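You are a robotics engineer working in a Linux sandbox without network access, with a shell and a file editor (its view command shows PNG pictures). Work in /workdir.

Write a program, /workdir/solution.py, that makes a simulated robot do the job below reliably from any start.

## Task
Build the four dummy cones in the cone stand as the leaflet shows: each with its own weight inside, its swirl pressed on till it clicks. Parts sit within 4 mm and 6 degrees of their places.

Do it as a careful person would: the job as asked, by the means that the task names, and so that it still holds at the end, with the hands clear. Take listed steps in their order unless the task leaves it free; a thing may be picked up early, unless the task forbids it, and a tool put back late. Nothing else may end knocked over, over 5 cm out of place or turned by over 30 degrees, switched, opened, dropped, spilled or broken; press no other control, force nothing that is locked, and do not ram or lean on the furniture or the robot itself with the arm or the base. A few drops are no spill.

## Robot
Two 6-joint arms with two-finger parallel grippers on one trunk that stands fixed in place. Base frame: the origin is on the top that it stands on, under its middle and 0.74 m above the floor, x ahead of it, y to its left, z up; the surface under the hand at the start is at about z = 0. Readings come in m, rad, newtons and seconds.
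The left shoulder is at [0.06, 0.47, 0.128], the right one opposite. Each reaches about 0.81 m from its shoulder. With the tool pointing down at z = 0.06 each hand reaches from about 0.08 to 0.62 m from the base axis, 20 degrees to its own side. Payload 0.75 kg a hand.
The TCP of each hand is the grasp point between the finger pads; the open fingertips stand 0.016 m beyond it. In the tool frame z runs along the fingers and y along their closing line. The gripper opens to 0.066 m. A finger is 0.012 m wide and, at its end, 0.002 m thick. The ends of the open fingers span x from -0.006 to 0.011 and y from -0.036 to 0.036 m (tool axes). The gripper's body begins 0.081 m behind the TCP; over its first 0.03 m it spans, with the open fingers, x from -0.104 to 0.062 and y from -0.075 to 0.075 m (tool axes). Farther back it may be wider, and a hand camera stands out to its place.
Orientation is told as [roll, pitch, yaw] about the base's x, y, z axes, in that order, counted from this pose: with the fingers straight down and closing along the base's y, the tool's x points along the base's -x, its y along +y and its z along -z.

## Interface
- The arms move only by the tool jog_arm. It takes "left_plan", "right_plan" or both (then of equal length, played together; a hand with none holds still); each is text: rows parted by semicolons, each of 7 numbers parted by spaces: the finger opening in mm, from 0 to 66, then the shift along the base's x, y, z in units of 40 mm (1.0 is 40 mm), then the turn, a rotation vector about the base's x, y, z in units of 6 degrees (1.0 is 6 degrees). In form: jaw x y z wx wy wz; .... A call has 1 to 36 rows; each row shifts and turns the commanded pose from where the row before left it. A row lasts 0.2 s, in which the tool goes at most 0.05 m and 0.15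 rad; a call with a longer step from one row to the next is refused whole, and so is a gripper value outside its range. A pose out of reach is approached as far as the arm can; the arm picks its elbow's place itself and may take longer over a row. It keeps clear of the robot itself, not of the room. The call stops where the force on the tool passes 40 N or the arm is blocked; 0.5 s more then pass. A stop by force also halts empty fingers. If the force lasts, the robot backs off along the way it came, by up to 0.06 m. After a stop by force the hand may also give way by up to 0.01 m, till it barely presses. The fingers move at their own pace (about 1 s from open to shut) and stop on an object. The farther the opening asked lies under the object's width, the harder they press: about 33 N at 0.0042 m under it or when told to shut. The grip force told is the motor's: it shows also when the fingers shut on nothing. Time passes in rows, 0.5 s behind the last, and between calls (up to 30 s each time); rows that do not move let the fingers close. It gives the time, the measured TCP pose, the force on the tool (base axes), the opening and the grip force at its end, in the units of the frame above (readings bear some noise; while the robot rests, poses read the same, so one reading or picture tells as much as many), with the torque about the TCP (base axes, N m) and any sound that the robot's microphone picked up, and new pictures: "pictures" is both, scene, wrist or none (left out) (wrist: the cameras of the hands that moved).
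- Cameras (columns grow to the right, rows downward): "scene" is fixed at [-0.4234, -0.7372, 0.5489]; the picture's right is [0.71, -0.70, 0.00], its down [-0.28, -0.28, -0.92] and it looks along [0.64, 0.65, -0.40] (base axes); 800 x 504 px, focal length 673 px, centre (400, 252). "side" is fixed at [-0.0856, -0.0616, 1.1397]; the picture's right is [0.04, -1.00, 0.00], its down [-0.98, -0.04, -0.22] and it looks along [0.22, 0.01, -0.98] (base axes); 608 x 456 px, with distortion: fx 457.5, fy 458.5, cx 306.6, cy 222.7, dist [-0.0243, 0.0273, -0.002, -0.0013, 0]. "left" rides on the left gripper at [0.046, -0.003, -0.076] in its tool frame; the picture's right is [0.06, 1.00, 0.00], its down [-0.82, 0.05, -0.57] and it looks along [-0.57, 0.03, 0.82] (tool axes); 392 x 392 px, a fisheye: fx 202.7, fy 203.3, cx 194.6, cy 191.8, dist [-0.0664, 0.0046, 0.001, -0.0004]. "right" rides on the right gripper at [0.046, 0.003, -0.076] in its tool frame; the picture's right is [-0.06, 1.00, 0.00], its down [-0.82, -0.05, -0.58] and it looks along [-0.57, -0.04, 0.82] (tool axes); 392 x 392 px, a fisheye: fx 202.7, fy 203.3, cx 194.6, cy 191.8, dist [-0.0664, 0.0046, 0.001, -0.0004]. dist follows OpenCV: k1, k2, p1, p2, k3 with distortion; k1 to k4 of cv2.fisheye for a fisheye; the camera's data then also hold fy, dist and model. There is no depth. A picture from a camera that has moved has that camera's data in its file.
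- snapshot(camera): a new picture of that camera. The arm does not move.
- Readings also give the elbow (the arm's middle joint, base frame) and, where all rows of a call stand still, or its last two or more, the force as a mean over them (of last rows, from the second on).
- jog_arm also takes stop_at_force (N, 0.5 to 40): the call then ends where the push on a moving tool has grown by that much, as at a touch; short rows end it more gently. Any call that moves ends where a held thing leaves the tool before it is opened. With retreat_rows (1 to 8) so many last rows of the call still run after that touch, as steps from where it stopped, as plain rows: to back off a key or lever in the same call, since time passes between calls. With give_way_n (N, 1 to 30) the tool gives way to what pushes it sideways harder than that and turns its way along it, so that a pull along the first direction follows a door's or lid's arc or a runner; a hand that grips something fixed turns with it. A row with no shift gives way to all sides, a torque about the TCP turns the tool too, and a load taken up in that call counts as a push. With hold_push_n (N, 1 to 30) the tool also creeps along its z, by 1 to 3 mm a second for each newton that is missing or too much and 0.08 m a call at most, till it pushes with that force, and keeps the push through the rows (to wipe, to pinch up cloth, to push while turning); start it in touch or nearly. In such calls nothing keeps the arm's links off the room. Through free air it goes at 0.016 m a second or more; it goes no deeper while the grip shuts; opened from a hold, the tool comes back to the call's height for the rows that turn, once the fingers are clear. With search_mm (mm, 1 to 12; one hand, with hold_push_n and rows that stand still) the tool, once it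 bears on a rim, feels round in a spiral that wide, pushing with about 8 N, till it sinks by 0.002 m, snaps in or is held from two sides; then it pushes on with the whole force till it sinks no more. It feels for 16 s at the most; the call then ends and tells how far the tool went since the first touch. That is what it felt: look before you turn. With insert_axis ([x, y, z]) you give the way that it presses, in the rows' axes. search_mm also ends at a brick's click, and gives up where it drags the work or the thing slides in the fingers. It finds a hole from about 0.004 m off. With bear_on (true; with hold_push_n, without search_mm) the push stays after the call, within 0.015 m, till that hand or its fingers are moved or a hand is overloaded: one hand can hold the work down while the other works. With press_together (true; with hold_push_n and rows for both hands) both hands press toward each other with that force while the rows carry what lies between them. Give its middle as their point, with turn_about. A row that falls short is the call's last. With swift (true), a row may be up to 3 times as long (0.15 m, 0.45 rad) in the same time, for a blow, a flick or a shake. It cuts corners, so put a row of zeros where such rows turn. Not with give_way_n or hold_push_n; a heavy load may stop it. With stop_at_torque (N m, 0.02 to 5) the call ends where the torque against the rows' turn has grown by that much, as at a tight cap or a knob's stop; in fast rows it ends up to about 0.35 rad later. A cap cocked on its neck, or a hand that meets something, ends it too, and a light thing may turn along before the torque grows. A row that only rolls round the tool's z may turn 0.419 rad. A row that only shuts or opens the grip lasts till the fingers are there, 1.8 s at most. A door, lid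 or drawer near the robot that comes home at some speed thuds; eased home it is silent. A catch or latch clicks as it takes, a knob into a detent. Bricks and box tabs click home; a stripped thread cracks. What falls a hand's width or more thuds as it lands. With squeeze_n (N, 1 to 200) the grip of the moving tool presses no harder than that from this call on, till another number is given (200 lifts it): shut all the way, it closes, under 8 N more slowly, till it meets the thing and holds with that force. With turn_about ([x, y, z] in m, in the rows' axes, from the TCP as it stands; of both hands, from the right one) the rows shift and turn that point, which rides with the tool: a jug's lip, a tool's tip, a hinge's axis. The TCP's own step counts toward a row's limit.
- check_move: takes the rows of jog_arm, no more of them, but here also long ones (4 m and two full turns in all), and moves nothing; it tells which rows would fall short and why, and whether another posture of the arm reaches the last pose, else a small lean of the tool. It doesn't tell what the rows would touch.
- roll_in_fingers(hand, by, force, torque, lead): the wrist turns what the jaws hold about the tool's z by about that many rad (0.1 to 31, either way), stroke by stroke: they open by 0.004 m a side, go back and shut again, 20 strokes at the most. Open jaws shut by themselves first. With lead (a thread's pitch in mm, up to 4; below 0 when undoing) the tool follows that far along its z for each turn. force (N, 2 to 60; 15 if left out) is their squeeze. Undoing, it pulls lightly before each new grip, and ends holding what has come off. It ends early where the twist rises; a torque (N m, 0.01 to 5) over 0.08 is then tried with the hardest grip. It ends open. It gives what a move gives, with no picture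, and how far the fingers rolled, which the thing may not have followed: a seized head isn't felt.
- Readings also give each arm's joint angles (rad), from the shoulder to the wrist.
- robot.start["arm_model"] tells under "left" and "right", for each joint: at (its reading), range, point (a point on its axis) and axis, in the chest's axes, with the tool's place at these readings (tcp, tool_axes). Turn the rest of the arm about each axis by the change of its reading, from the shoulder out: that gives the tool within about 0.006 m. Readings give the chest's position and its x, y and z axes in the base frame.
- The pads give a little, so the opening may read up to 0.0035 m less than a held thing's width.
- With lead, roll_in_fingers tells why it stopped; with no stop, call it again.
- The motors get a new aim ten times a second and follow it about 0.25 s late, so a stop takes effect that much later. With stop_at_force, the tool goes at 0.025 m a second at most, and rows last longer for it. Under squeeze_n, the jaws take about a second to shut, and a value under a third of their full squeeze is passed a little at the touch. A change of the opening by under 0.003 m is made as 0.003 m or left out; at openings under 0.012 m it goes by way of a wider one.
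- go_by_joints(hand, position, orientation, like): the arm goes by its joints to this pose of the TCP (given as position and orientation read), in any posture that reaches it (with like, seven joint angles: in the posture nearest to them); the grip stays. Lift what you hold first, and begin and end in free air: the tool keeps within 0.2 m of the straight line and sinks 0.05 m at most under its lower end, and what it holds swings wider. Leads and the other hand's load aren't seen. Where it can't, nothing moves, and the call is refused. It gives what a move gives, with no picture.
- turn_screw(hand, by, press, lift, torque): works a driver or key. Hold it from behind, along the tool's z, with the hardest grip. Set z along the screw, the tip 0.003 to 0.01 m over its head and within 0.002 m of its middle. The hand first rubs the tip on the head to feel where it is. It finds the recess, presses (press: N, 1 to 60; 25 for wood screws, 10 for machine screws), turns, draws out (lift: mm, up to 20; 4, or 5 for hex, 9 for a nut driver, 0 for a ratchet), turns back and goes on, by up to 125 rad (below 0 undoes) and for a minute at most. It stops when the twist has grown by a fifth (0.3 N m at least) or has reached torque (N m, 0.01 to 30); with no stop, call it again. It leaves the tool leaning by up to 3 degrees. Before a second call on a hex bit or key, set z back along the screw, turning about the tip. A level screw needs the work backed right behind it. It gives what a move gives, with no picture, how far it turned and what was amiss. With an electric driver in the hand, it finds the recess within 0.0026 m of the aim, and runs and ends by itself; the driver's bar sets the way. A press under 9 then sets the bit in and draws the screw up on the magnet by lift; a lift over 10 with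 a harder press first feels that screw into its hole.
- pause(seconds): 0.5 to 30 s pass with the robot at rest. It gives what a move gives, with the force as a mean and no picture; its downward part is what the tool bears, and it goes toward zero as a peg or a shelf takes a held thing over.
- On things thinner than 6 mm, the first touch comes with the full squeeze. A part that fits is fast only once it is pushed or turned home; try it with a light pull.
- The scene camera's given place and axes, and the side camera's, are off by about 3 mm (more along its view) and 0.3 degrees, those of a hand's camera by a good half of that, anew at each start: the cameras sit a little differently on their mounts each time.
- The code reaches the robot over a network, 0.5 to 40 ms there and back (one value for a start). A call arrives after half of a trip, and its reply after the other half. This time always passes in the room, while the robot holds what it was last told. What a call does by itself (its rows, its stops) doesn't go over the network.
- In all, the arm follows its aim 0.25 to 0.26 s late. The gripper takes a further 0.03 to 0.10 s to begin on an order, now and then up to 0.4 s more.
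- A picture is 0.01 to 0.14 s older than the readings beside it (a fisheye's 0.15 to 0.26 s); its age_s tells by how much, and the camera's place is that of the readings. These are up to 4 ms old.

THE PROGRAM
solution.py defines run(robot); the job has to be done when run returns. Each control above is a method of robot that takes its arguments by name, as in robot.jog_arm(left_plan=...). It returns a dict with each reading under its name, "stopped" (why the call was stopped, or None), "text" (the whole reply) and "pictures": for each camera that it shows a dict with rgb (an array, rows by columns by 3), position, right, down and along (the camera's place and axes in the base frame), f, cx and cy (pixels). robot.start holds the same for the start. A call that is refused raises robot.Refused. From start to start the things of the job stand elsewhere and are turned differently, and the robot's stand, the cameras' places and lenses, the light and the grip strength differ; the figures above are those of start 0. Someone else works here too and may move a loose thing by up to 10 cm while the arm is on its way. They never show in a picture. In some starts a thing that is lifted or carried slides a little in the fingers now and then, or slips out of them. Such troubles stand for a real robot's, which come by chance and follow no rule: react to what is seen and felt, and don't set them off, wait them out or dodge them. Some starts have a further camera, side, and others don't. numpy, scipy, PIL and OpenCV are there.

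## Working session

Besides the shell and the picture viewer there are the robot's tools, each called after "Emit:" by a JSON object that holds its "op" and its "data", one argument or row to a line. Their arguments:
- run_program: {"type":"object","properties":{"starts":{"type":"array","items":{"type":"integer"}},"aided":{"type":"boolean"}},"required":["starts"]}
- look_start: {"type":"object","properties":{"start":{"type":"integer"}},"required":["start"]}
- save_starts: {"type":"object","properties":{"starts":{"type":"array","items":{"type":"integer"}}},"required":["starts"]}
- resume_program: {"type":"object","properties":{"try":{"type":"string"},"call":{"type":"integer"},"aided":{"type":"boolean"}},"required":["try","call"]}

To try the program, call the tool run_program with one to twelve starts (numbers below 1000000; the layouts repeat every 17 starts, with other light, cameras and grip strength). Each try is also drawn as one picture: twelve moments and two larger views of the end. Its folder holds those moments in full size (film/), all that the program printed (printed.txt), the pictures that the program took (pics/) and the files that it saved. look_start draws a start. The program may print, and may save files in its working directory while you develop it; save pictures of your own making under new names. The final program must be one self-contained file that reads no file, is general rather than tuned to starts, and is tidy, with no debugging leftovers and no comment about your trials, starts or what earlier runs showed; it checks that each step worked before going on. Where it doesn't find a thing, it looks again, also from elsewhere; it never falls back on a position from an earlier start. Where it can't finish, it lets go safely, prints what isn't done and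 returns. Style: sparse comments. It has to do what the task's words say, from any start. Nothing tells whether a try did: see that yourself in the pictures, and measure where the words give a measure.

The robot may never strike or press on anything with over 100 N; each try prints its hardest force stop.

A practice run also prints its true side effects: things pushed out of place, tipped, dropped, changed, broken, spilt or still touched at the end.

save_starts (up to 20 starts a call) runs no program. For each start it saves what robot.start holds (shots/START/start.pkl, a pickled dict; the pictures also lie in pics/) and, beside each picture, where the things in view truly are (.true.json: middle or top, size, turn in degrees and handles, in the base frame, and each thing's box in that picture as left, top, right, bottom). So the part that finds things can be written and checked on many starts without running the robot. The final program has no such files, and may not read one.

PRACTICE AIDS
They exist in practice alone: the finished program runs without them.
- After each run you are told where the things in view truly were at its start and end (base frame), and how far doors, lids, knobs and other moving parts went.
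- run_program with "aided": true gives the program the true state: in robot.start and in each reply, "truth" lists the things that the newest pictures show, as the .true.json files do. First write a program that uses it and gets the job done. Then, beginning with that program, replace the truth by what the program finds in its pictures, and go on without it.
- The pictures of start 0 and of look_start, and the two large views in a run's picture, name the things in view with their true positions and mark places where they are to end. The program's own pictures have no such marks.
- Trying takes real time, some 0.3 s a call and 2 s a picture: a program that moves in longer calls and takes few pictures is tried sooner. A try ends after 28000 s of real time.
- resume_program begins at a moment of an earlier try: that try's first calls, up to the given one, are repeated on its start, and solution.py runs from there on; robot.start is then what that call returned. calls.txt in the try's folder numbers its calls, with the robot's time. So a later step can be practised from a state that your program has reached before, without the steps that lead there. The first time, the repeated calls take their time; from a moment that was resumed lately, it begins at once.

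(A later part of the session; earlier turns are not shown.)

```bash
cd /workdir; wc -l src/*.py solution.py; cat src/f_job.py
```

```text
   253 src/a_geometry.py
   296 src/b_picture.py
   226 src/c_arm.py
   438 src/d_world.py
   166 src/dd_hunt.py
   221 src/e_plan.py
   460 src/f_job.py
  2024 solution.py
  4084 total


KINDS = ("cone", "weight", "swirl")


def wanted(kind, slot):
    return {"cone": "cone", "weight": WEIGHTS[slot], "swirl": SWIRLS[slot]}[kind]


class Job:
    """Finds the parts and builds the cones, checking each step."""

    def __init__(self, robot):
        self.robot = robot
        self.arms = [Arm(robot, "left"), Arm(robot, "right")]
        self.world = World(self.arms)
        self.planner = Planner(self.world)
        self.unread, self.earlier, self.last_seen, self.not_found = [], {}, {}, Counter()
        self.surveyed, self.trouble, self.legs = False, None, Counter()

    def look(self, arm):
        picture = arm.picture()
        self.world.locate_camera(arm, picture)
        if arm.held:
            arm.held.pose = arm.tool @ arm.hold
        return picture

    def travel(self, arm, target):
        for other in self.arms:
            if other is not arm:
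                self.park(other)
        path, arm.parked = self.planner.route(arm, arm.within_reach(target)), False
        if not arm.move(path, picture=True) and (arm.reply["stopped"] or arm.off(path[-1]) > .025):
            raise Setback("the %s arm was stopped on its way" % arm.side)

    def park(self, arm):
        if not arm.parked:
            arm.jaw = arm.jaw if arm.held else WIDE_OPEN
            rest = arm.from_polar((.3 * arm.outward, .24, .22, 0, 0, 0))
            arm.parked = arm.move(self.planner.route(arm, rest))
        if not arm.parked:
            raise Setback("the %s arm was stopped on its way back" % arm.side)

    def park_both(self):
        for arm in self.arms:
            self.park(arm)

    def scan(self, arm, point, back=.06, height=.22, roll=0.):
        """Looks at a point of the bench with a hand camera, if there is room for that."""
        view = arm.within_reach(pose((*point[:2], height), UP * (arm.bearing(point) + roll))
                                @ pose((-back, 0, 0)) @ FINGERS_DOWN)
        if (arm.stretch(view) > REACH + .003 or arm.polar(view)[1] < NEAREST + .02
                or self.planner.room(arm, view, WIDE_OPEN) < .025):
            return
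        arm.jaw = WIDE_OPEN
        self.travel(arm, view)
        picture = self.look(arm)
        self.unread.append((arm, arm.reading, picture))

    def posed_pictures(self):
        """The pictures that have not been read yet, posed with the latest calibration."""
        for arm, reading, picture in self.unread:
            if arm:
                picture.pose = arm.true_pose(reading) @ arm.mount
        return [picture for _, _, picture in self.unread]

    def read_pictures(self):
        """Looks for the leaflet and the standing parts."""
        pictures, self.unread = self.posed_pictures(), []
        for picture in pictures:
            self.world.find_leaflet(picture)
        for picture in pictures:
            self.world.update_parts(picture)
        return pictures

    def overview(self):
        """Reads the fixed cameras with both arms out of the way."""
        self.park_both()
        for camera in self.robot.start["pictures"]:
            if camera not in ("left", "right"):
                picture = Picture(self.robot.snapshot(camera=camera)["pictures"][camera])
                picture.balance()
                self.world.locate_fixed_camera(picture)
                picture.compare(self.earlier.get(camera, picture))
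                if not self.lacks("steel"):
                    self.earlier[camera] = picture
                self.unread.append((None, None, picture))
        return self.read_pictures()

    def survey(self):
        """Finds the stand, the rack and the leaflet, and calibrates both arms against them."""
        world = self.world
        for arm in self.arms:
            side = arm.outward
            for x, y in (.3, .08), (.3, -.02), (.38, .08), (.22, .08), (.3, .18), (.2, -.05):
                if not arm.calibrated:
                    self.scan(arm, np.array([x, side * y]), .1)
            if not arm.calibrated:
                raise Setback("the %s hand camera does not find the stand" % arm.side)
            for y, back, height, roll in (.12, .2, .16, 0), (.06, .08, .16, .9), (0, .04, .2, -.3):
                point = carried(world.fixture("stand"), (0, side * y, 0))
                self.scan(arm, point, back, height, side * roll)
        for (x, roll), arm in product(((-.05, 1.), (-.13, .6), (-.16, -.4)), self.arms[::-1]):
            if "rack" not in world.fixtures:
                point = carried(world.fixture("stand"), (x, 0, 0))
                self.scan(arm, point, .03, .19, arm.outward * roll)
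                world.find_rack(self.posed_pictures())
        if "rack" not in world.fixtures:
            raise Setback("the weights are not found")
        self.overview()
        self.surveyed = True
        self.search(("cone",) + SWIRLS)
        _note('parts', [(p.name, *(p.pose[:2, 3] * 1e3).round().tolist()) for p in world.parts])  # DEV

    def lacks(self, name):
        """How many parts of that name are not accounted for."""
        return max(0, (4 if name == "cone" else 1) - sum(p.name == name for p in self.world.parts))

    def search(self, names):
        for name in names:
            while self.lacks(name) and self.not_found[name] < 2:
                if not self.find(name):
                    self.not_found[name] += 1
                    break

    def close_views(self, point):
        """Up to three hand pictures of a point, from different sides."""
        arms = sorted(self.arms, key=lambda a: np.linalg.norm(point - a.shoulder) + .1 * a.parked)
        sides = (0, 0), (.1, 1), (.1, -1), (.15, 0)
        for arm, height, (back, roll) in product(arms, (.17, .22), sides):
            if len(self.unread) < 3:
                self.scan(arm, point, back, height, roll)
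        return self.read_pictures()

    def looks_for(self, name):
        """Yields new pictures, with the point that they show from several sides, if any."""
        near = self.last_seen.get(name)
        if near is not None:
            yield self.close_views(near), near
        yield self.overview(), None
        if near is not None:
            for y in .08, -.08:
                point = carried(self.world.fixture("stand"), (-.06 * (name in WEIGHTS), y, .04))
                yield self.close_views(point), point
        for arm in self.arms[::1 if name == "cone" else -1]:
            for bearing, radius in ((0, .5), (-.5, .52), (-1, .52), (-1.5, .4), (-1.5, .22),
                                    (-.5, .24), (.6, .24)):
                point = arm.from_polar((bearing * arm.outward, radius, 0, 0, 0, 0))[:3, 3]
                for back in .03, .1, .17:
                    if not self.unread:
                        self.scan(arm, point, back, .25)
                yield self.read_pictures(), None

    def find(self, name):
        """Looks from one place after another till one more part of that name is known."""
        hunt, lacking, leads = Hunt(self.world, name, self.last_seen.get(name)), self.lacks(name), 8
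        for pictures, point in self.looks_for(name):
            for leads_left in 2, 1, 0:
                if self.lacks(name) < lacking:
                    return True
                part = hunt.examine(pictures, point)
                if part:
                    part.home = (part.place == "stand" and part.kind != "swirl"
                                 and name == wanted(part.kind, part.slot))
                    self.world.parts.append(part)
                    _note('NOTE found', name, part.place, part.slot, part.middle * 1e3, round(np.degrees(lean(part.pose))))  # DEV
                    return True
                point = hunt.lead()
                if point is None or not leads or not leads_left:
                    break
                pictures, leads = self.close_views(point), leads - 1
        _note('NOTE not found', name)  # DEV
        return False

    def forget(self, part):
        """Has the part searched for again; unless it is plainly gone, it may lie any way."""
        if part in self.world.parts:
            self.world.parts.remove(part)
            self.world.dropped.add(part.name)
        self.last_seen[part.name] = part.middle

    def sight(self, arm, part):
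        """Measures a part anew from close by; gives how far it is from where it was taken to be."""
        world, before, picture = self.world, part.middle, self.look(arm)
        world.update_parts(picture)
        if part in world.parts and part.seen_in is not picture:
            share = world.find_again(picture, part)
            part.quality = (0, share)  # DEV
            if share > {"bench": .65, "rack": .38}.get(part.place, .5):
                part.seen_in = picture
        if part.seen_in is not picture:
            self.forget(part)
            raise Setback("the %s is not where it was" % part.name)
        _note('sight', part.name, part.middle * 1e3, np.round(part.quality, 2) * 100, round(np.degrees(lean(part.pose))))  # DEV
        return np.linalg.norm(part.middle - before)

    def pick(self, leg):
        def grip(height=0.):
            T = part.frame @ grasp(part.kind, leg.tilt, leg.spin)
            return pose(unit(UP - T[2, 1] * T[:3, 1]) * height) @ T

        arm, part = leg.arm, leg.part
        part.pose, arm.jaw = leg.frame, opening_for(part)
        hover = .035 + (part.height - GRIP_HEIGHT[part.kind] if part.upright else part.radius)
        self.travel(arm, grip(hover))
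        if self.sight(arm, part) > .025 or not self.planner.allows(arm, grip(), part):
            raise Setback("the %s needs another grip" % part.name)
        arm.settle(arm.within_reach(grip(min(hover - .018, .04))), .002)
        arm.go(grip(), .005, stop_at_force=18, picture=True)
        if arm.off(grip()) > .012:
            raise Setback("the fingers met something beside the %s" % part.name)
        if self.sight(arm, part) > .008:
            raise Setback("the %s has moved" % part.name)
        arm.settle(grip(), .0014)
        arm.set_jaw(0, picture=True)
        _note('grip', arm.opening)  # DEV
        if abs(arm.opening - 2 * part.radius + .0015) > .004:
            self.forget(part)
            raise Setback("the fingers missed the %s" % part.name)
        # The pads centre the part and set it square to the closing line.
        pivot = pose(UP * GRIP_HEIGHT[part.kind])
        ideal = inverse(grasp(part.kind, leg.tilt)) @ pivot
        seen = inverse(arm.tool) @ part.frame @ pose(turn=UP * leg.spin) @ pivot
        hold = nudged(ideal, twist_between(ideal, seen) * (1, 0, 1, 0, 1, 0)) @ inverse(pivot)
        arm.held, arm.hold, arm.texture, part.place = part, hold, None, "hand"
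        self.check_hold(arm, just_gripped=True)
        if not arm.lift(.03):
            raise Setback("the %s did not come up" % part.name)

    def drag(self, leg):
        """Rolls or slides a fallen part out of a tight place with a fingertip."""
        def tip(height=0.):
            return raised(crest(part, part.pose), height) @ touch(leg.tilt, leg.spin)

        arm, part = leg.arm, leg.part
        part.pose, arm.jaw = leg.frame, .03
        self.travel(arm, tip(.05))
        if self.sight(arm, part) > .01:
            raise Setback("the %s has moved" % part.name)
        arm.set_jaw(0)
        arm.settle(tip(.008), .0015)
        shift = self.planner.way_out(part)
        _note('NOTE drag', part.name, shift * 1e3)  # DEV
        for target in tip(), pose(shift) @ tip():
            if not arm.go(target, .003, touching=True, push=6):
                break
            _note('dragged', twist_between(target, arm.tool) * 1e3, arm.force)  # DEV
        arm.lift(.06)
        self.forget(part)

    def check_hold(self, arm, just_gripped=False):
        """Measures how the part sits in the fingers, unless it looks just as it did before."""
        part, picture = arm.held, self.look(arm)
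        if not arm.grips():
            raise Setback("the %s has slipped out" % part.name)
        if arm.texture is None or picture.likeness(*arm.texture) < .5:
            if not self.world.find_in_hand(picture, arm, just_gripped):
                part.pose = arm.tool @ arm.hold
                if just_gripped:
                    return picture
                raise Setback("the %s is not seen in the fingers" % part.name)
            _note('hold', twist_between(*(h @ pose(UP * GRIP_HEIGHT[part.kind]) for h in (arm.hold, inverse(arm.tool) @ part.pose))) * 1e3, arm.opening, just_gripped)  # DEV
            arm.hold = inverse(arm.tool) @ part.pose
        arm.texture = picture.texture(part)
        return picture

    def put(self, arm, slot, spot, slant=0.):
        """Sets the held part into its slot or, if a spot is given, on the bench there."""
        part, kind, world, planner = arm.held, arm.held.kind, self.world, self.planner
        depth = ENTRY[kind] - SEAT[kind] if spot is None else 0.

        def foot():
            return (world.seat(kind, slot) if depth else stand)[:3, 3]

        def aim(height):
            T = pose(turn=np.cross(part.pose[:3, 2], stand[:3, 2])) @ part.pose
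            T[:3, 3] = foot() + UP * height
            return T @ inverse(arm.hold)

        def lower(height):
            for _ in range(3):
                arm.go(aim(height), .004, stop_at_force=16)
                gap = part.pose[2, 3] - foot()[2] - height
                _note('down', round(height * 1e3), not arm.reply['stopped'], twist_between(aim(height), arm.tool) * 1e3, arm.force)  # DEV
                if not arm.grips():
                    raise Setback("the %s has slipped out" % part.name)
                if gap < .0025:
                    break
            return gap < (.014 if kind == "weight" else .004 if depth else .008)

        beside = world.in_slot(slot) if depth else []
        for _ in range(3):
            place = world.seat(kind, slot) if depth else spot
            stand = planner.put_pose(arm, place, slant, depth + .008, beside)
            if stand is None:
                raise Setback("the %s cannot be set down with this grip" % part.name)
            self.travel(arm, raised(stand, depth + .025) @ inverse(arm.hold))
            world.update_parts(self.check_hold(arm))
            if planner.allows(arm, aim(0), part, depth + .008, beside):
                break
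        arm.go(arm.within_reach(aim(depth + .011)), .01, picture=True)
        self.check_hold(arm)
        arm.settle(aim(depth + .007), .001 if depth else .002, GRIP_HEIGHT[kind])
        stages = {"cone": (.028, .001), "weight": (.046, .024, .001), "swirl": (.004,)}[kind]
        arm.clicked = False
        if not all(lower(height) for height in (stages if depth else (-.001,))):
            raise Setback("the %s does not go down" % part.name)
        if kind == "swirl" and depth:
            self.press(arm, aim(0))
        if depth:
            part.pose, part.place, part.slot = pose(foot()), "stand", slot
        elif abs(slant) > 1 or kind == "weight":
            part.pose, part.place, part.slot = stand, "astray", None
        else:
            part.pose, part.place, part.slot = pose(foot() * (1, 1, 0)), "bench", None
        arm.held, part.doubt = None, 1.
        arm.set_jaw(RELEASE[kind] if depth else 2 * part.radius + .025)
        arm.lift(.045, picture=bool(depth))
        if depth:
            self.verify(self.look(arm), part)
            part.home = kind != "swirl" or arm.clicked
            if not part.home:
                raise Setback("the %s swirl did not click" % part.name)

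    @staticmethod
    def press(arm, home):
        """Presses harder and harder till the swirl clicks."""
        for push in 12, 20, 27, 33, 39, 45, 50:
            if arm.clicked or arm.force[2] > 31:
                break
            free = arm.go(home, .002, touching=True, push=push)
            _note('press', push, twist_between(home, arm.tool) * 1e3, arm.force, arm.clicked)  # DEV
            if not free or not -.005 < arm.tool[2, 3] - home[2, 3] < .006:
                break
        arm.go(arm.tool, touching=True)

    def verify(self, picture, part):
        """Makes sure that a part which was let go sits where it should."""
        expected, spread = part.pose, np.diag([.001, .001, .002, .015, .015, .001])
        share, _ = self.world.fit([picture], part, spread)
        error, part.pose = twist_between(expected, part.pose), expected
        _note('placed', part.name, part.slot, round(share, 2), error * 1e3)  # DEV
        if share < .5 or np.linalg.norm(error[:3] * (1, 1, .7)) > .004:
            self.forget(part)
            raise Setback("the %s is not seen in its place" % part.name)

    def done(self, kind, slot):
        return any(part.home and part.kind == kind for part in self.world.in_slot(slot))

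    def open_slots(self, kind):
        return [slot for slot in range(4) if not self.done(kind, slot)
                and all(self.done(earlier, slot) for earlier in KINDS[:KINDS.index(kind)])]

    def next_leg(self, part, slot):
        if self.legs[part.name] > (28 if part.kind == "cone" else 16):
            return None
        leg = self.planner.plan(part, slot)
        if not part.upright and (leg is None or len(part.failed_grips) > 2):
            return self.planner.plan_drag(part) or leg
        return leg

    def fit_next(self, kind):
        """Takes one part a leg further: a misplaced one first, then by how far its slot is."""
        world, choices = self.world, []
        self.search({wanted(kind, slot) for slot in self.open_slots(kind)})
        for slot in self.open_slots(kind):
            legs = [self.next_leg(part, slot) for part in world.parts
                    if part.name == wanted(kind, slot) and not part.home]
            choices += sorted(filter(None, legs), key=lambda leg: leg.cost)[:1]
        if not choices:
            raise Setback("no further %s is found within reach" % kind)
        leg = max(choices, key=lambda leg: (
            leg.slot is not None and self.legs[leg.part.name] < 8,
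            leg.part.place in ("astray", "stand"),
            np.linalg.norm(world.hole(leg.slot or 0)[:3, 3] - leg.arm.shoulder)))
        arm, part = leg.arm, leg.part
        _note('PLAN', part.name, leg.slot, round(leg.cost, 1), arm.side, round(np.degrees(leg.tilt)), leg.spot if leg.spot is None else leg.spot[:2, 3] * 1e3, leg.slant or '')  # DEV
        self.legs[part.name] += 1
        if leg.slot is None:
            return self.drag(leg)
        part.failed_grips.append((arm, leg.tilt))
        self.pick(leg)
        for attempts_left in 2, 1, 0:
            try:
                self.put(arm, leg.slot, leg.spot, leg.slant)
                break
            except Setback as setback:  # DEV
                _note('RETRY', setback, arm.reply['stopped'])  # DEV
                if not attempts_left or not arm.grips(): raise  # DEV
                self.back_off(arm)  # DEV
            except Setback:
                if not attempts_left or not arm.grips():
                    raise
                self.back_off(arm)
        part.failed_grips.pop()

    @staticmethod
    def back_off(arm):
        """Lifts the hand, and what it holds, clear of the things on the bench."""
        lowest, arm.texture = arm.held.pose[2, 3] if arm.held else arm.tool[2, 3] - .02, None
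        arm.lift(np.clip(.11 - lowest, .01, .09))

    def recover(self):
        """Leaves both hands empty and in free air."""
        for arm in self.arms:
            if arm.parked:
                continue
            if arm.grips():
                self.back_off(arm)
                self.set_aside(arm)
            if arm.held:
                self.forget(arm.held)
                arm.held = None
            if arm.jaw == 0:
                arm.set_jaw(max(arm.opening + .012, .03))
            self.back_off(arm)

    def set_aside(self, arm):
        """Puts the held part on the bench: upright if it can be, else as it is held."""
        part = arm.held
        spots = self.planner.free_spots(part, [arm], 3)
        for slant, sign, spot in product(SLANTS[part.kind], (1, -1), spots):
            if self.planner.put_pose(arm, spot, sign * slant, .008, []) is not None:
                try:
                    return self.put(arm, None, spot, sign * slant)
                except Setback:
                    break
        if arm.grips() and spots:
            self.back_off(arm)
            arm.go(arm.within_reach(pose((spots[0][:3, 3] - part.middle) * (1, 1, 0)) @ arm.tool))
            body = hand_shape(arm.opening)
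            room = min(part.gap, self.planner.clearance(arm.tool, body[body[:, 3] > 0], [part]))
            arm.go(raised(arm.tool, -room), .005, stop_at_force=12)

    def persevere(self, step, finished, tries):
        while tries and not finished():
            try:
                step()
            except (Setback, self.robot.Refused) as setback:
                _note('SETBACK', setback, [arm.reply['stopped'] for arm in self.arms])  # DEV
                tries, self.trouble = tries - 1, setback
                self.recover()

    def build(self):
        for arm in self.arms:
            arm.picture()
        self.persevere(self.survey, lambda: self.surveyed, 3)
        for kind in KINDS if self.surveyed else ():
            self.persevere(lambda: self.fit_next(kind), lambda: not self.open_slots(kind), 16)
        self.persevere(self.park_both, lambda: all(arm.parked for arm in self.arms), 3)
        undone = ["the %s of place %d" % (kind, slot + 1)
                  for kind, slot in product(KINDS, range(4)) if not self.done(kind, slot)]
        if undone:
            print("Not done: %s. Last trouble: %s." % (", ".join(undone), self.trouble))
        else:
            print("All four cones are built.")


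def run(robot):
    Job(robot).build()
```

```bash
cd /workdir; cat src/e_plan.py src/d_world.py
```

```text
PAD, TIP = np.array([.004, 0, .009]), np.array([.004, 0, .0174])
GRIP_HEIGHT = {"cone": .065, "weight": .071, "swirl": .019}
RELEASE = {"cone": .064, "weight": .024, "swirl": .064}
# Height of a part's foot when it is home, and where it enters its seat.
SEAT = {"cone": .005, "weight": .009, "swirl": .073}
ENTRY = {"cone": STAND_TOP, "weight": .081, "swirl": .089}
REACH, NEAREST, MOST_ROLL = .592, .125, 2.4
TILTS = np.radians([-20, -10, 0, 5, 10, 15, 20, 25, 30, 35, 40])
ALL_TILTS = np.radians(np.arange(-130, 131, 5))
SPINS = np.radians(np.arange(0, 360, 15))
RELAY_COST, DRAG_COST = 2.5, 40
# Leans at which a fallen part may be let go, with their costs: it rights itself, or it lies.
SLANTS = {"cone": {0: 0, .17: 1.5, 1.38: 14}, "weight": {0: 0, 1.57: 14},
          "swirl": {0: 0, .2: .5, .38: 2, 2.04: 14}}

# One move of a part: into its slot, to a spot of the bench for another grip, or a drag (no slot).
Leg = namedtuple("Leg", "cost arm part frame tilt spin slot spot slant")


def grasp(kind, tilt=0., spin=0.):
    """The tool pose in a part's frame; tilt turns the hand about its closing line."""
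    shallow = .004 * np.clip(tilt / .7, -1, 1) ** 3 * (kind == "weight")
    return (pose(UP * GRIP_HEIGHT[kind], UP * spin) @ pose((-shallow, 0, 0), (0, -tilt, 0))
            @ FINGERS_DOWN @ pose(-PAD))


def touch(tilt, spin=0.):
    """The tool pose that has the shut fingertips at the origin."""
    return pose(turn=UP * spin) @ pose(turn=(0, -tilt, 0)) @ FINGERS_DOWN @ pose(-TIP)


def crest(part, frame):
    """The top of the ring by which a fallen part is gripped."""
    top = unit(UP - frame[2, 2] * frame[:3, 2]) * part.radius
    return pose(carried(frame, UP * GRIP_HEIGHT[part.kind]) + top)


def frames_of(part):
    """The part's frame, with y level; a fallen weight has one for each end."""
    if part.upright:
        return [part.frame]
    bearing = np.arctan2(part.pose[1, 2], part.pose[0, 2])
    frame = pose(part.pose[:3, 3], UP * bearing) @ pose(turn=(0, lean(part.pose), 0))
    return [frame] + [frame @ pose(UP * part.height, (np.pi, 0, 0))] * (part.kind == "weight")


def opening_for(part):
    if part.kind != "weight":
        return WIDE_OPEN
    return .036 if part.upright else .026


def hand_shape(opening):
    """Spheres that cover the hand, as rows of (centre, radius) in the tool frame."""
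    corners = np.array([finger_section(opening, z) for z in np.linspace(.0174, -.055, 9)])
    fingers = np.vstack([corners.reshape(-1, 3), corners[:, :, 1::2].mean(2).reshape(-1, 3)])
    rail = [(x, y, -.086, .012) for x in (-.02, .015) for y in np.linspace(-.065, .065, 9)]
    body = [(.052, 0, -.082, .018), (-.07, 0, -.112, .028), (-.098, 0, -.112, .028),
            (0, 0, -.14, .045), (0, 0, -.2, .045)]
    return np.vstack([np.c_[fingers, np.zeros(len(fingers))], rail, body])


class Planner:
    """Chooses hands, grips and ways that keep clear of what stands on the bench."""

    def __init__(self, world):
        self.world = world

    def clearance(self, poses, spheres, but=()):
        points = poses[..., None, :3, 3] + spheres[:, :3] @ poses[..., :3, :3].swapaxes(-1, -2)
        height = points[..., 2] * np.where(spheres[:, 3], 1, 3)  # fingertips may go near the bench
        return (np.minimum(self.world.distance(points, but), height) - spheres[:, 3]).min(-1)

    def room(self, arm, poses, opening, but=()):
        """The clearance of the empty hand and the forearm."""
        forearm = arm.wrist(poses) - np.multiply.outer([0, .06, .12], arm.forearm(poses))
        return np.minimum(self.clearance(poses, hand_shape(opening), but),
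                          self.world.distance(forearm).min(0) - .048)

    def costs(self, arm, poses, opening, rise, but, least_room=.001):
        """How awkward tool poses are that are approached from rise metres above."""
        stretch = np.maximum(arm.stretch(poses), arm.stretch(raised(poses, rise)))
        radius = np.linalg.norm((arm.wrist(poses) - arm.shoulder)[..., :2], axis=-1)
        roll, (along, below), skew = arm.roll(poses), arm.bend(poses), poses[..., 2, 1]
        usable = ((stretch < REACH) & (radius > NEAREST) & (abs(roll) < MOST_ROLL) & (along > -.42)
                  & (below > .25) & (abs(skew) < .55) & (poses[..., 2, 2] < -.3))
        room = np.full(usable.shape, -1.)
        room[usable] = self.room(arm, poses[usable], opening, but)
        cost = (6 * (1 + poses[..., 2, 2]) + .15 * roll ** 2 + 6 * skew ** 2
                + (np.maximum(stretch - .56, 0) / .03) ** 2 + (np.maximum(.5 - below, 0) / .2) ** 2
                + (np.maximum(.014 - room, 0) / .006) ** 2)
        return np.where(room > least_room, cost, np.inf)

    def best_spins(self, arm, frame, grips, *limits):
        """For each grip the cheapest spin about the frame's z, and its cost."""
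        spins = np.array([pose(turn=UP * spin) for spin in SPINS])
        costs = self.costs(arm, frame @ spins @ grips[:, None], *limits)
        return SPINS[costs.argmin(1)], costs.min(1)

    def with_(self, part):
        return self.world.in_slot(part.slot) if part.place == "stand" else [part]

    def free_spots(self, part, arms, count=8):
        """Places on the bench with room around them, handy for these arms."""
        xs, ys = np.meshgrid(np.arange(.08, .5, .02), np.arange(-.44, .45, .02))
        spots = np.c_[xs.ravel(), ys.ravel(), np.zeros(xs.size)]
        room = np.minimum(*(self.world.distance(spots + UP * z, [part]) for z in (.002, .06)))
        far = np.max([np.linalg.norm(spots - arm.shoulder, axis=1) for arm in arms], 0)
        rank = np.where(room > .042, abs(far - .4) - np.minimum(room, .16 / len(arms)), np.inf)
        best = []
        while len(best) < count and np.isfinite(rank.min()):
            best.append(spots[rank.argmin()])
            rank[np.linalg.norm(spots - best[-1], axis=1) < .1 / len(arms)] = np.inf
        return [pose(spot) for spot in best]

    def ends_standing(self, part, slot, grips):
        """Where a standing part may go next, as (arm, cost of each grip, spot, slant)."""
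        kind, arms = part.kind, self.world.arms
        seat, rise = self.world.seat(kind, slot), ENTRY[kind] - SEAT[kind] + .012
        places = {arm: self.best_spins(arm, seat, grips, RELEASE[kind], rise,
                                       [part] + self.world.in_slot(slot))[1] for arm in arms}
        yield from ((arm, places[arm], None, 0) for arm in arms)
        for spot in self.free_spots(part, arms):
            there = {arm: self.best_spins(arm, spot, grips, opening_for(part), .04, [part])[1]
                     for arm in arms}
            rest = RELAY_COST + min((there[arm] + places[arm]).min() for arm in arms)
            yield from ((arm, there[arm] + rest, spot, 0) for arm in arms)

    def ends_fallen(self, part, grips):
        for arm in self.world.arms:
            for spot in self.free_spots(part, [arm], 4):
                for slant, rest in SLANTS[part.kind].items():
                    for slant in {slant, -slant}:
                        there = self.best_spins(arm, spot, part.resting(slant) @ grips,
                                                opening_for(part), .04, [part])[1]
                        yield arm, there + rest + RELAY_COST, spot, slant

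    def plan(self, part, slot):
        """The next leg of a part's way to a slot, or None."""
        tilts, frames = TILTS if part.upright else ALL_TILTS, frames_of(part)
        grips = np.array([grasp(part.kind, tilt) for tilt in tilts])
        limits = opening_for(part), .04, self.with_(part)
        picks = {arm: [(frame, *self.best_spins(arm, frame, grips, *limits)) for frame in frames]
                 for arm in self.world.arms}
        best = None
        for arm, ends, spot, slant in (self.ends_standing(part, slot, grips) if part.upright
                                       else self.ends_fallen(part, grips)):
            if spot is not None and best and best.cost < RELAY_COST:
                break
            tried = sum(.5 + np.exp(-((tilts - tilt) / .1) ** 2)
                        for hand, tilt in part.failed_grips if hand is arm)
            for frame, spins, costs in picks[arm]:
                total = costs + ends + tried
                k = total.argmin()
                if total[k] < (best.cost if best else np.inf):
                    best = Leg(total[k], arm, part, frame, tilts[k], spins[k], slot, spot, slant)
        return best

    def plan_drag(self, part):
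        """How to put a fingertip on a fallen part, or None."""
        tilts, legs = np.radians(np.arange(-40, 41, 10)), []
        touches = np.array([touch(tilt) for tilt in tilts])
        for arm, frame in product(self.world.arms, frames_of(part)):
            spins, costs = self.best_spins(arm, crest(part, frame), touches, 0, .04, [part])
            k = costs.argmin()
            legs.append(Leg(costs[k] + DRAG_COST, arm, part, frame, tilts[k], spins[k], None, None, 0))
        return min((leg for leg in legs if leg.cost < np.inf), key=lambda leg: leg.cost, default=None)

    def way_out(self, part):
        """The level shift that gives a fallen part the most room."""
        shifts = circle((0, 0, 0), .01 + .8 * part.radius, 24)[:, :3]
        places = part.axis + shifts[:, None] / 2 + UP * np.array([0, .025])[:, None, None, None]
        room = np.minimum(self.world.distance(places, [part]), .05)
        return shifts[(room.min(2) + room.mean(2)).sum(0).argmax()]

    def put_pose(self, arm, place, slant, rise, but):
        """The best pose for setting the held part down at a place, or None."""
        part = arm.held
        grip = part.resting(slant) @ inverse(arm.hold)
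        (spin,), (cost,) = self.best_spins(arm, place, grip[None], RELEASE[part.kind], rise,
                                           [part] + but, -.003)
        _note('put cost', cost)  # DEV
        return place @ pose(turn=UP * spin) @ part.resting(slant) if np.isfinite(cost) else None

    def allows(self, arm, T, part, rise=0., but=()):
        """Whether the hand has room and reach to take or leave the part at this pose."""
        room = self.room(arm, T, RELEASE[part.kind], [*self.with_(part), *but])
        return room > -.003 and arm.stretch(raised(T, rise)) < REACH + .005

    def route(self, arm, target):
        """Up, round the arm's base and down again, as low as leaves room to spare."""
        start, spheres = arm.tool, hand_shape(max(arm.opening, arm.jaw))
        if arm.held:
            heights = np.linspace(.015, arm.held.height - .015, 4)
            radii = np.maximum(np.interp(heights, *arm.held.profile.T[::-1]), .015)
            spheres = np.vstack([spheres, np.c_[carried(arm.hold, np.outer(heights, UP)), radii]])
        first, last = arm.polar(start), arm.polar(target)
        pace = np.array([.03 / max(first[1], last[1]), .03, .03, .1, .1, .1])
        far = apart(start, target) > .04 or np.linalg.norm((last - first)[3:]) > .5
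        routes = []
        for level in np.arange(min(first[2], last[2]), .33, .02):
            corners = np.array([first, first, last, last])
            corners[1:3, 2] = np.maximum(corners[1:3, 2], level)
            legs = [[arm.within_reach(arm.from_polar(step)) for step in
                     np.linspace(a, b, int(np.ceil(np.linalg.norm((b - a) / pace))) + 1)[1:]]
                    for a, b in zip(corners[:-1], corners[1:])]
            across = legs[0][-1:] + legs[1] or [target]
            room = self.clearance(np.array(across), spheres, [arm.held]).min()
            lowest = min((carried(T, spheres[:, :3])[:, 2] - spheres[:, 3]).min() for T in across)
            if far:
                room = min(room, lowest - CONE_HEIGHT + .006)
            routes.append((room, sum(legs, [])))
            if room > (.02 if far else .005):
                break
        room, path = max(routes, key=lambda route: route[0])
        _note('route', round(level, 2), round(room * 1e3), len(path))  # DEV
        if room < 0:
            raise Setback("there is no free way for the %s arm" % arm.side)
        return path


class World:
    """What is known of the bench: the fixtures, the parts and both arms' errors."""

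    def __init__(self, arms):
        size = len(ARM_SPREAD)
        self.arms = arms
        self.blocks = {arms[0]: slice(0, size), arms[1]: slice(size, 2 * size),
                       "stand": slice(2 * size, 2 * size + 3), "rack": slice(2 * size + 3, None)}
        self.state = np.zeros(2 * size + 6)
        self.covariance = np.diag(np.r_[ARM_SPREAD, ARM_SPREAD, [.1] * 6] ** 2)
        self.fixtures = {}
        self.leaflet, self.leaflet_scores = None, 0
        self.parts, self.dropped = [], set()

    def fixture(self, name, state=None):
        return flat_pose(*(self.state if state is None else state)[self.blocks[name]])

    def hole(self, slot):
        return self.fixture("stand") @ pose((0, HOLES[slot], 0))

    def seat(self, kind, slot):
        return pose(self.hole(slot)[:3, 3] + UP * SEAT[kind])

    def pockets(self):
        return [self.fixture("rack") @ pose((0, y, RACK_FLOOR)) for y in POCKETS]

    def in_slot(self, slot):
        return [p for p in self.parts if p.place == "stand" and p.slot == slot]

    def screened(self, eye, points):
        """Which points lie behind the mast's foot, the stand or the rack."""
        rays = points - eye
        screened = rays_hit(MAST_BASE, eye, rays.reshape(-1, 3), 1).reshape(rays.shape[:-1])
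        for name in self.fixtures:
            low, high = BOXES[name][0]
            share = (high[2] - eye[2]) / np.minimum(rays[..., 2:], -1e-6)
            local = carried(inverse(self.fixture(name)), eye + share * rays)
            screened |= (share[..., 0] < .98) & (box_distance(local, low, high) < .0015)
        return screened

    def hidden(self, eye, points, but=None):
        hidden = self.screened(eye, points)
        for part in self.parts:
            if part is not but:
                hidden |= part.covers(eye, points - eye, .98, .0015)
        return hidden

    def contrast(self, eye, points, part):
        """Which way the tone changes from the part's outline to what lies behind it."""
        behind = np.zeros((len(points), 3))
        if part.name not in TINTS:
            return behind
        for other in sorted(self.parts, key=lambda p: -np.linalg.norm(p.middle - eye)):
            if other is not part and other.name in TINTS:
                behind[other.covers(eye, points - eye)] = TINTS[other.name]
        return unit(behind - TINTS[part.name])

    def match(self, picture, part, reach):
        """For each visible edge of the part a row of (point, slopes, error, strength)."""
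        edges, outline = part.edges(picture.eye)
        if len(edges):
            pixels, normals = picture.trace(edges)
            keep = picture.sample(picture.clear, pixels) > 0
            keep &= ~self.hidden(picture.eye, edges[:, :3], part)
        if not len(edges) or not keep.any():
            return np.zeros((0, 8))
< truncated lines 290-397 >
...ure in pictures), 5):
            self.parts = weights = self.name_weights(pictures, flat_pose(*guess))
            spread = np.diag([.004, .004, .0005, .005, .005, .001])
            shares = [self.fit(pictures, weight, spread)[0] for weight in weights]
            if weights and np.median(shares) > .55:
                feet = np.array([weight.pose[:2, 3] for weight in weights])
                (along, centre), misfit = np.polyfit(POCKETS, feet, 1, full=True)[:2]
                _note('rack', [w.name for w in weights], np.round(shares, 2).tolist(), (centre - guess[:2]) * 1e3, np.sqrt(misfit) * 1e3)  # DEV
                if misfit.sum() < .005 ** 2:
                    block = self.blocks["rack"]
                    self.state[block] = *centre, np.arctan2(-along[0], along[1])
                    self.covariance[block, block] = np.diag([.001, .0005, .01]) ** 2
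                    self.fixtures["rack"] = RACK_EDGES
                    for weight, pocket in zip(weights, self.pockets()):
                        weight.pose = pocket
                    return
        self.parts = []

    @staticmethod
    def name_weights(pictures, rack):
        """The weights in the rack, told apart by their colours; none if that is not plain."""
        posts = [Part("steel", rack @ pose((0, y, RACK_FLOOR))) for y in POCKETS]
        counts, totals = np.zeros((4, 4)), np.full((4, 1), 10)
        for picture in pictures:
            masks = np.stack([picture.coloured(name) for name in WEIGHTS], -1)
            for count, total, post in zip(counts, totals, posts):
                rows, columns, rays = picture.around(post.middle, .06)
                own = post.covers(picture.eye, rays, grow=-.003)
                own &= picture.clear[rows, columns] > 0
                for other in posts:
                    if other is not post:
                        own &= ~other.covers(picture.eye, rays)
                count += masks[rows, columns][own].sum(0)
                total += own.sum()
        pockets, names = linear_sum_assignment(-counts / totals)
        _note('votes', (counts / totals * 10).ravel())  # DEV
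        if (counts / totals)[pockets, names].min() < .35:
            return []
        return [Part(WEIGHTS[n], posts[p].pose, "rack") for p, n in zip(pockets, names)]

    def locate_camera(self, arm, picture):
        """Improves the arm's calibration from the fixtures that a hand picture shows."""
        local = np.arange(len(self.state))[self.blocks[arm]][-6:]
        self.state[local] = self.covariance[local] = self.covariance[:, local] = 0
        self.covariance[local, local] = ARM_SPREAD[-6:] ** 2
        if arm.calibrated:
            unsure = np.sqrt(np.diag(self.covariance)[self.blocks[arm]][3:6]).max() > .008
            state, covariance, match = self.adjust(arm, picture, self.state, self.fixtures,
                                                   (8, 6, 4, 3, 2, 2) if unsure else (3, 2, 2))
            _note('track', arm.side, unsure, fmt(match), state[local] * 1e3)  # DEV
            if match["stand"][0] > .55 and match["stand"][1] > 25:
                self.accept(state, covariance)
        else:
            self.lock_on(arm, picture)
        self.accept(self.state, self.covariance)
        picture.pose = arm.tool @ arm.mount

    def locate_fixed_camera(self, picture):
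        edges = np.vstack([carried_edges(self.fixture(name), model)
                           for name, model in self.fixtures.items()])
        given, edges = picture.pose, edges[~self.hidden(picture.eye, edges[:, :3])]
        match = picture.align(edges, .005, (5, 4, 3, 2, 2))
        _note('fixed', round(match, 2), (picture.eye - given[:3, 3]) * 1e3)  # DEV
        if match < .5:
            picture.pose = given

    def find_leaflet(self, picture):
        """Adds up the evidence of all pictures so far; the leaflet cannot overlap the stand."""
        self.leaflet_scores = self.leaflet_scores + picture.leaflet_scores()
        behind_stand = SWEEP_X > self.fixture("stand")[0, 3] + .04
        self.leaflet = flat_pose(*peaks(self.leaflet_scores * behind_stand[:, None], 1)[0])
        _note('leaflet', twist_between(np.eye(4), self.leaflet)[[0, 1, 5]] * [1e3, 1e3, 57.3])  # DEV

    def leaflet_distance(self, points):
        if self.leaflet is None:
            return np.ones(points.shape[:-1])
        local = carried(inverse(self.leaflet), points)
        face = unit(LEAFLET_SLOPE[::-1] * (-1, 1, 1))
        return np.maximum(local @ face, box_distance(local, (0, -LEAFLET_HALF, -1),
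                                                     (.195, LEAFLET_HALF, LEAFLET_SLOPE[2])))

    def robot_distance(self, points):
        """Distance to the camera mast and the arms' bases."""
        mast = np.linalg.norm(np.cross(points - MAST_FOOT, MAST_AXIS), axis=-1) - .04
        distances = [np.maximum(mast, .11 - points[..., 2])]
        posts = [((0, 0), .056, .05), ((0, 0), .046, .11)]
        for arm in self.arms:
            posts += [(arm.shoulder[:2], .068, .16), (arm.shoulder[:2], .105, .012)]
        for centre, radius, top in posts:
            radial = np.linalg.norm(points[..., :2] - centre, axis=-1) - radius
            distances.append(np.maximum(radial, points[..., 2] - top))
        return np.min(distances, 0)

    def fixture_distance(self, points):
        """Distance to all that is not a part."""
        distances = [self.leaflet_distance(points) - .006, self.robot_distance(points)]
        if "stand" in self.fixtures:
            distances.append(self.fixture("stand")[0, 3] + STAND_TO_WALL - points[..., 0])
        for name in self.fixtures:
            local = carried(inverse(self.fixture(name)), points)
            distances += [box_distance(local, low, high) for low, high in BOXES[name]]
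        return np.min(distances, 0)

    def distance(self, points, but=()):
        return np.min([self.fixture_distance(points)]
                      + [part.distance(points) for part in self.parts if part not in but], 0)

    def bears(self, part):
        """Whether the part could rest as it is posed."""
        gaps = np.minimum(self.distance(part.axis), part.axis[:, 2]) - part.radius
        if part.kind != "weight" or part.upright:
            return gaps.min() < .008 and part.gap > -.008
        return max(gaps[:5].min(), gaps[4:].min()) < .005 and (gaps > -.0035).sum() > 3

    def rod_rests(self, point, cell=.003):
        """Centres and axes of a weight that is laid down every way and everywhere near the point."""
        radius, steps = PROFILES["weight"][0, 0], np.arange(-46, 47) * cell
        grid = np.stack(np.meshgrid(*(point[:2, None] + steps), steps[49:80], indexing="ij"), -1)
        touching = (self.distance(grid) < radius - .001) & (self.robot_distance(grid) > radius)
        floor = np.maximum((grid[..., 2] * touching).max(-1), radius)
        cells, along = np.indices((65, 65)).reshape(2, -1).T + 14, np.linspace(-.036, .036, 7)
        slopes = np.array(sorted(np.linspace(-.6, .6, 13), key=abs))
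        centres, axes = [], []
        for direction in circle((0, 0, 0), 1, 60)[:30, :3]:
            under = (cells[:, None] + np.outer(along / cell, direction[:2])).round().astype(int)
            heights = (floor[under[..., 0], under[..., 1], None] - np.outer(along, slopes)).max(1)
            centres.append(np.c_[point[:2] + steps[cells], heights.min(1)])
            axes.append(unit(direction + np.outer(slopes[heights.argmin(1)], UP)))
        return np.array(centres), np.array(axes)

    def votes(self, picture, part, mask, radius=.075):
        """Rays near the part: +1 where they show its colour, 0 where it would be hidden, else -1."""
        rows, columns, rays = picture.around(part.middle, radius)
        points = picture.eye + rays * np.linalg.norm(part.middle - picture.eye)
        clear = picture.clear[rows, columns] > 0
        votes = np.where(mask[rows, columns], 1., self.hidden(picture.eye, points, part) - 1.)
        return rows, columns, rays, votes * clear

    def filled(self, pictures, part):
        """How much of the part's silhouettes shows its colour."""
        inside = []
        for picture in pictures:
            *_, rays, votes = self.votes(picture, part, picture.coloured(part.name))
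            inside += list(votes[part.covers(picture.eye, rays)])
        return inside.count(1) / max(np.count_nonzero(inside), 20)

    def colour_mask(self, picture, name, but=None):
        """Where the picture shows that colour, other than on parts that are accounted for."""
        mask = picture.coloured(name)
        if name == "cone":
            mask |= (picture.light < -1.1) & (picture.chroma > .12) & (abs(picture.hue - 35) < 45)
        mask = (mask & (picture.clear > 0)).astype(np.uint8)
        mask = cv2.morphologyEx(mask, cv2.MORPH_OPEN, np.ones((3, 3)))
        contours, _ = cv2.findContours(mask, cv2.RETR_EXTERNAL, cv2.CHAIN_APPROX_SIMPLE)
        rows, columns = np.nonzero(cv2.drawContours(mask, contours, -1, 1, -1))
        rays = picture.rays_at(rows, columns)
        for part in self.parts:
            if part.place != "bench" and part is not but:
                known = part.covers(picture.eye, rays, grow=.003 if picture.fisheye else .008)
                mask[rows[known], columns[known]] = 0
        return mask

    def detect(self, picture, name):
        """Parts of that name which the picture shows standing on the bench."""
        mask = self.colour_mask(picture, name)
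        unexplained, found = mask.copy(), []
        for _ in range(12):
            depth = cv2.distanceTransform(unexplained, cv2.DIST_L2, 3)
            row, column = np.unravel_index(depth.argmax(), depth.shape)
            if depth[row, column] < 4:
                break
            cv2.circle(unexplained, (int(column), int(row)), int(2 * depth[row, column]), 0, -1)
            ray = picture.rays_at(row, column)
            spot = picture.at_height(ray, .06 if name == "cone" else .025)
            part = Part(name, pose(spot * (1, 1, 0)))
            scale = np.linalg.norm(spot - picture.eye) / picture.focal[0]
            if (not on_bench(spot) or ray[2] > -.28 or self.leaflet_distance(spot) < -.01
                    or depth[row, column] * scale < .4 * part.radius):
                continue
            rows, columns, rays, votes = self.votes(picture, part, mask)
            climb(part, [(picture.eye, rays, votes)], .002 * np.eye(6)[:2])
            inside = votes[part.covers(picture.eye, rays)]
            shown = (inside > 0).sum() / max(len(inside), 1)
            if shown < .45 or (inside < 0).sum() > .36 * (inside > 0).sum():
                continue
            share, _ = self.fit([picture], part, np.diag([.01, .01, .001, .004, .004, .001]))
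            if share > .55:
                own = part.covers(picture.eye, rays, grow=.004)
                hull = cv2.convexHull(np.c_[columns[own], rows[own]].astype(np.int32))
                for image in mask, unexplained:
                    cv2.fillConvexPoly(image, hull, 0)
                part.doubt = scale * (3 if picture.fisheye else 6) / (shown * share * -ray[2])
                part.seen_in = picture
                part.quality = (shown, share)  # DEV
                found.append(part)
        return found

    def refit(self, picture, part, close, wide, twists, pivot):
        """Fits a part close to where it was; if that is poor, also from each of the twists."""
        prior, mask = part.pose, picture.coloured(part.name)
        view = picture.eye, *self.votes(picture, part, mask)[2:]

        def rated(share, count):
            filled = gathered(part, [view]) if part.name in TINTS else 1
            return share * count * max(filled, 1) ** 2, share, part.pose

        best = rated(*self.fit([picture], part, close, pivot))
        _note('inhand' if part.place == 'hand' else 'refit', round(best[1], 2))  # DEV
        if best[1] < .75:
            fits = [(1.25 * best[0], *best[1:])]
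            for twist in twists:
                part.pose = nudged(prior, twist, carried(prior, UP * pivot))
                fits.append(rated(*self.fit([picture], part, wide, pivot, prior, (7, 5, 3, 2, 2))))
            best = max(fits, key=lambda fit: fit[0])
        part.pose = best[2]
        return best[1]

    def find_in_hand(self, picture, arm, just_gripped):
        """Fits the held part, which may have slid or turned between the pads."""
        axes = np.kron(np.eye(2), arm.tool[:3, :3])
        slides = [axes @ (x, 0, 0, 0, turn, 0) - np.r_[UP * drop, 0, 0, 0] for x, drop, turn
                  in product((-.005, 0, .005), (-.005, 0, .005, .011, .018), (-.2, 0, .2))]
        return self.refit(picture, arm.held, axes * (.002, .0005, .002, .005, .03, .005),
                          axes * (.006, .0005, .008, .01, .15, .01),
                          [] if just_gripped else slides, GRIP_HEIGHT[arm.held.kind]) > .45

    def find_again(self, picture, part):
        """Fits a part that sits in the rack or the stand, or is astray."""
        astray = part.place == "astray"
        turn = .01 if part.upright else .04
        spread = np.diag([.002, .002, .002 if astray else .0005, turn, turn, turn])
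        shifts = [np.r_[picture.pose[:3, :2] @ shift, 0, 0, 0]
                  for shift in product((-.005, 0, .005), repeat=2) if astray]
        share = self.refit(picture, part, spread, 2 * spread, shifts, part.height / 2)
        part.pose = raised(part.pose, max(-part.gap - .001, 0))
        return share

    def missing(self, picture, part):
        """Whether the picture plainly shows bare bench where the part should be."""
        rows, columns, rays, votes = self.votes(picture, part, picture.coloured(part.name))
        inside = part.covers(picture.eye, rays)
        bare = picture.bare[rows, columns] & (votes < 0)
        return inside.sum() > 30 and bare[inside].mean() > .75

    def update_parts(self, picture):
        """Brings the list of standing cones and swirls up to date with a picture."""
        for name in ("cone",) + SWIRLS:
            known = [p for p in self.parts if (p.name, p.place) == (name, "bench")]
            self.parts = [p for p in self.parts if p not in known]
            for new in self.detect(picture, name):
                old = min(known, key=lambda p: apart(p.pose, new.pose), default=None)
                if old is None or apart(old.pose, new.pose) > .045:
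                    known += [] if name in self.dropped else [new]
                    continue
                if new.doubt < 3 * old.doubt:
                    old.pose, old.doubt = new.pose, new.doubt
                    old.quality = new.quality  # DEV
                old.seen_in = picture
            self.parts += known
            for part in known:
                if part.seen_in is not picture and self.missing(picture, part):
                    _note('missing', part.name, part.pose[:3, 3] * 1e3)  # DEV
                    self.parts.remove(part)
```

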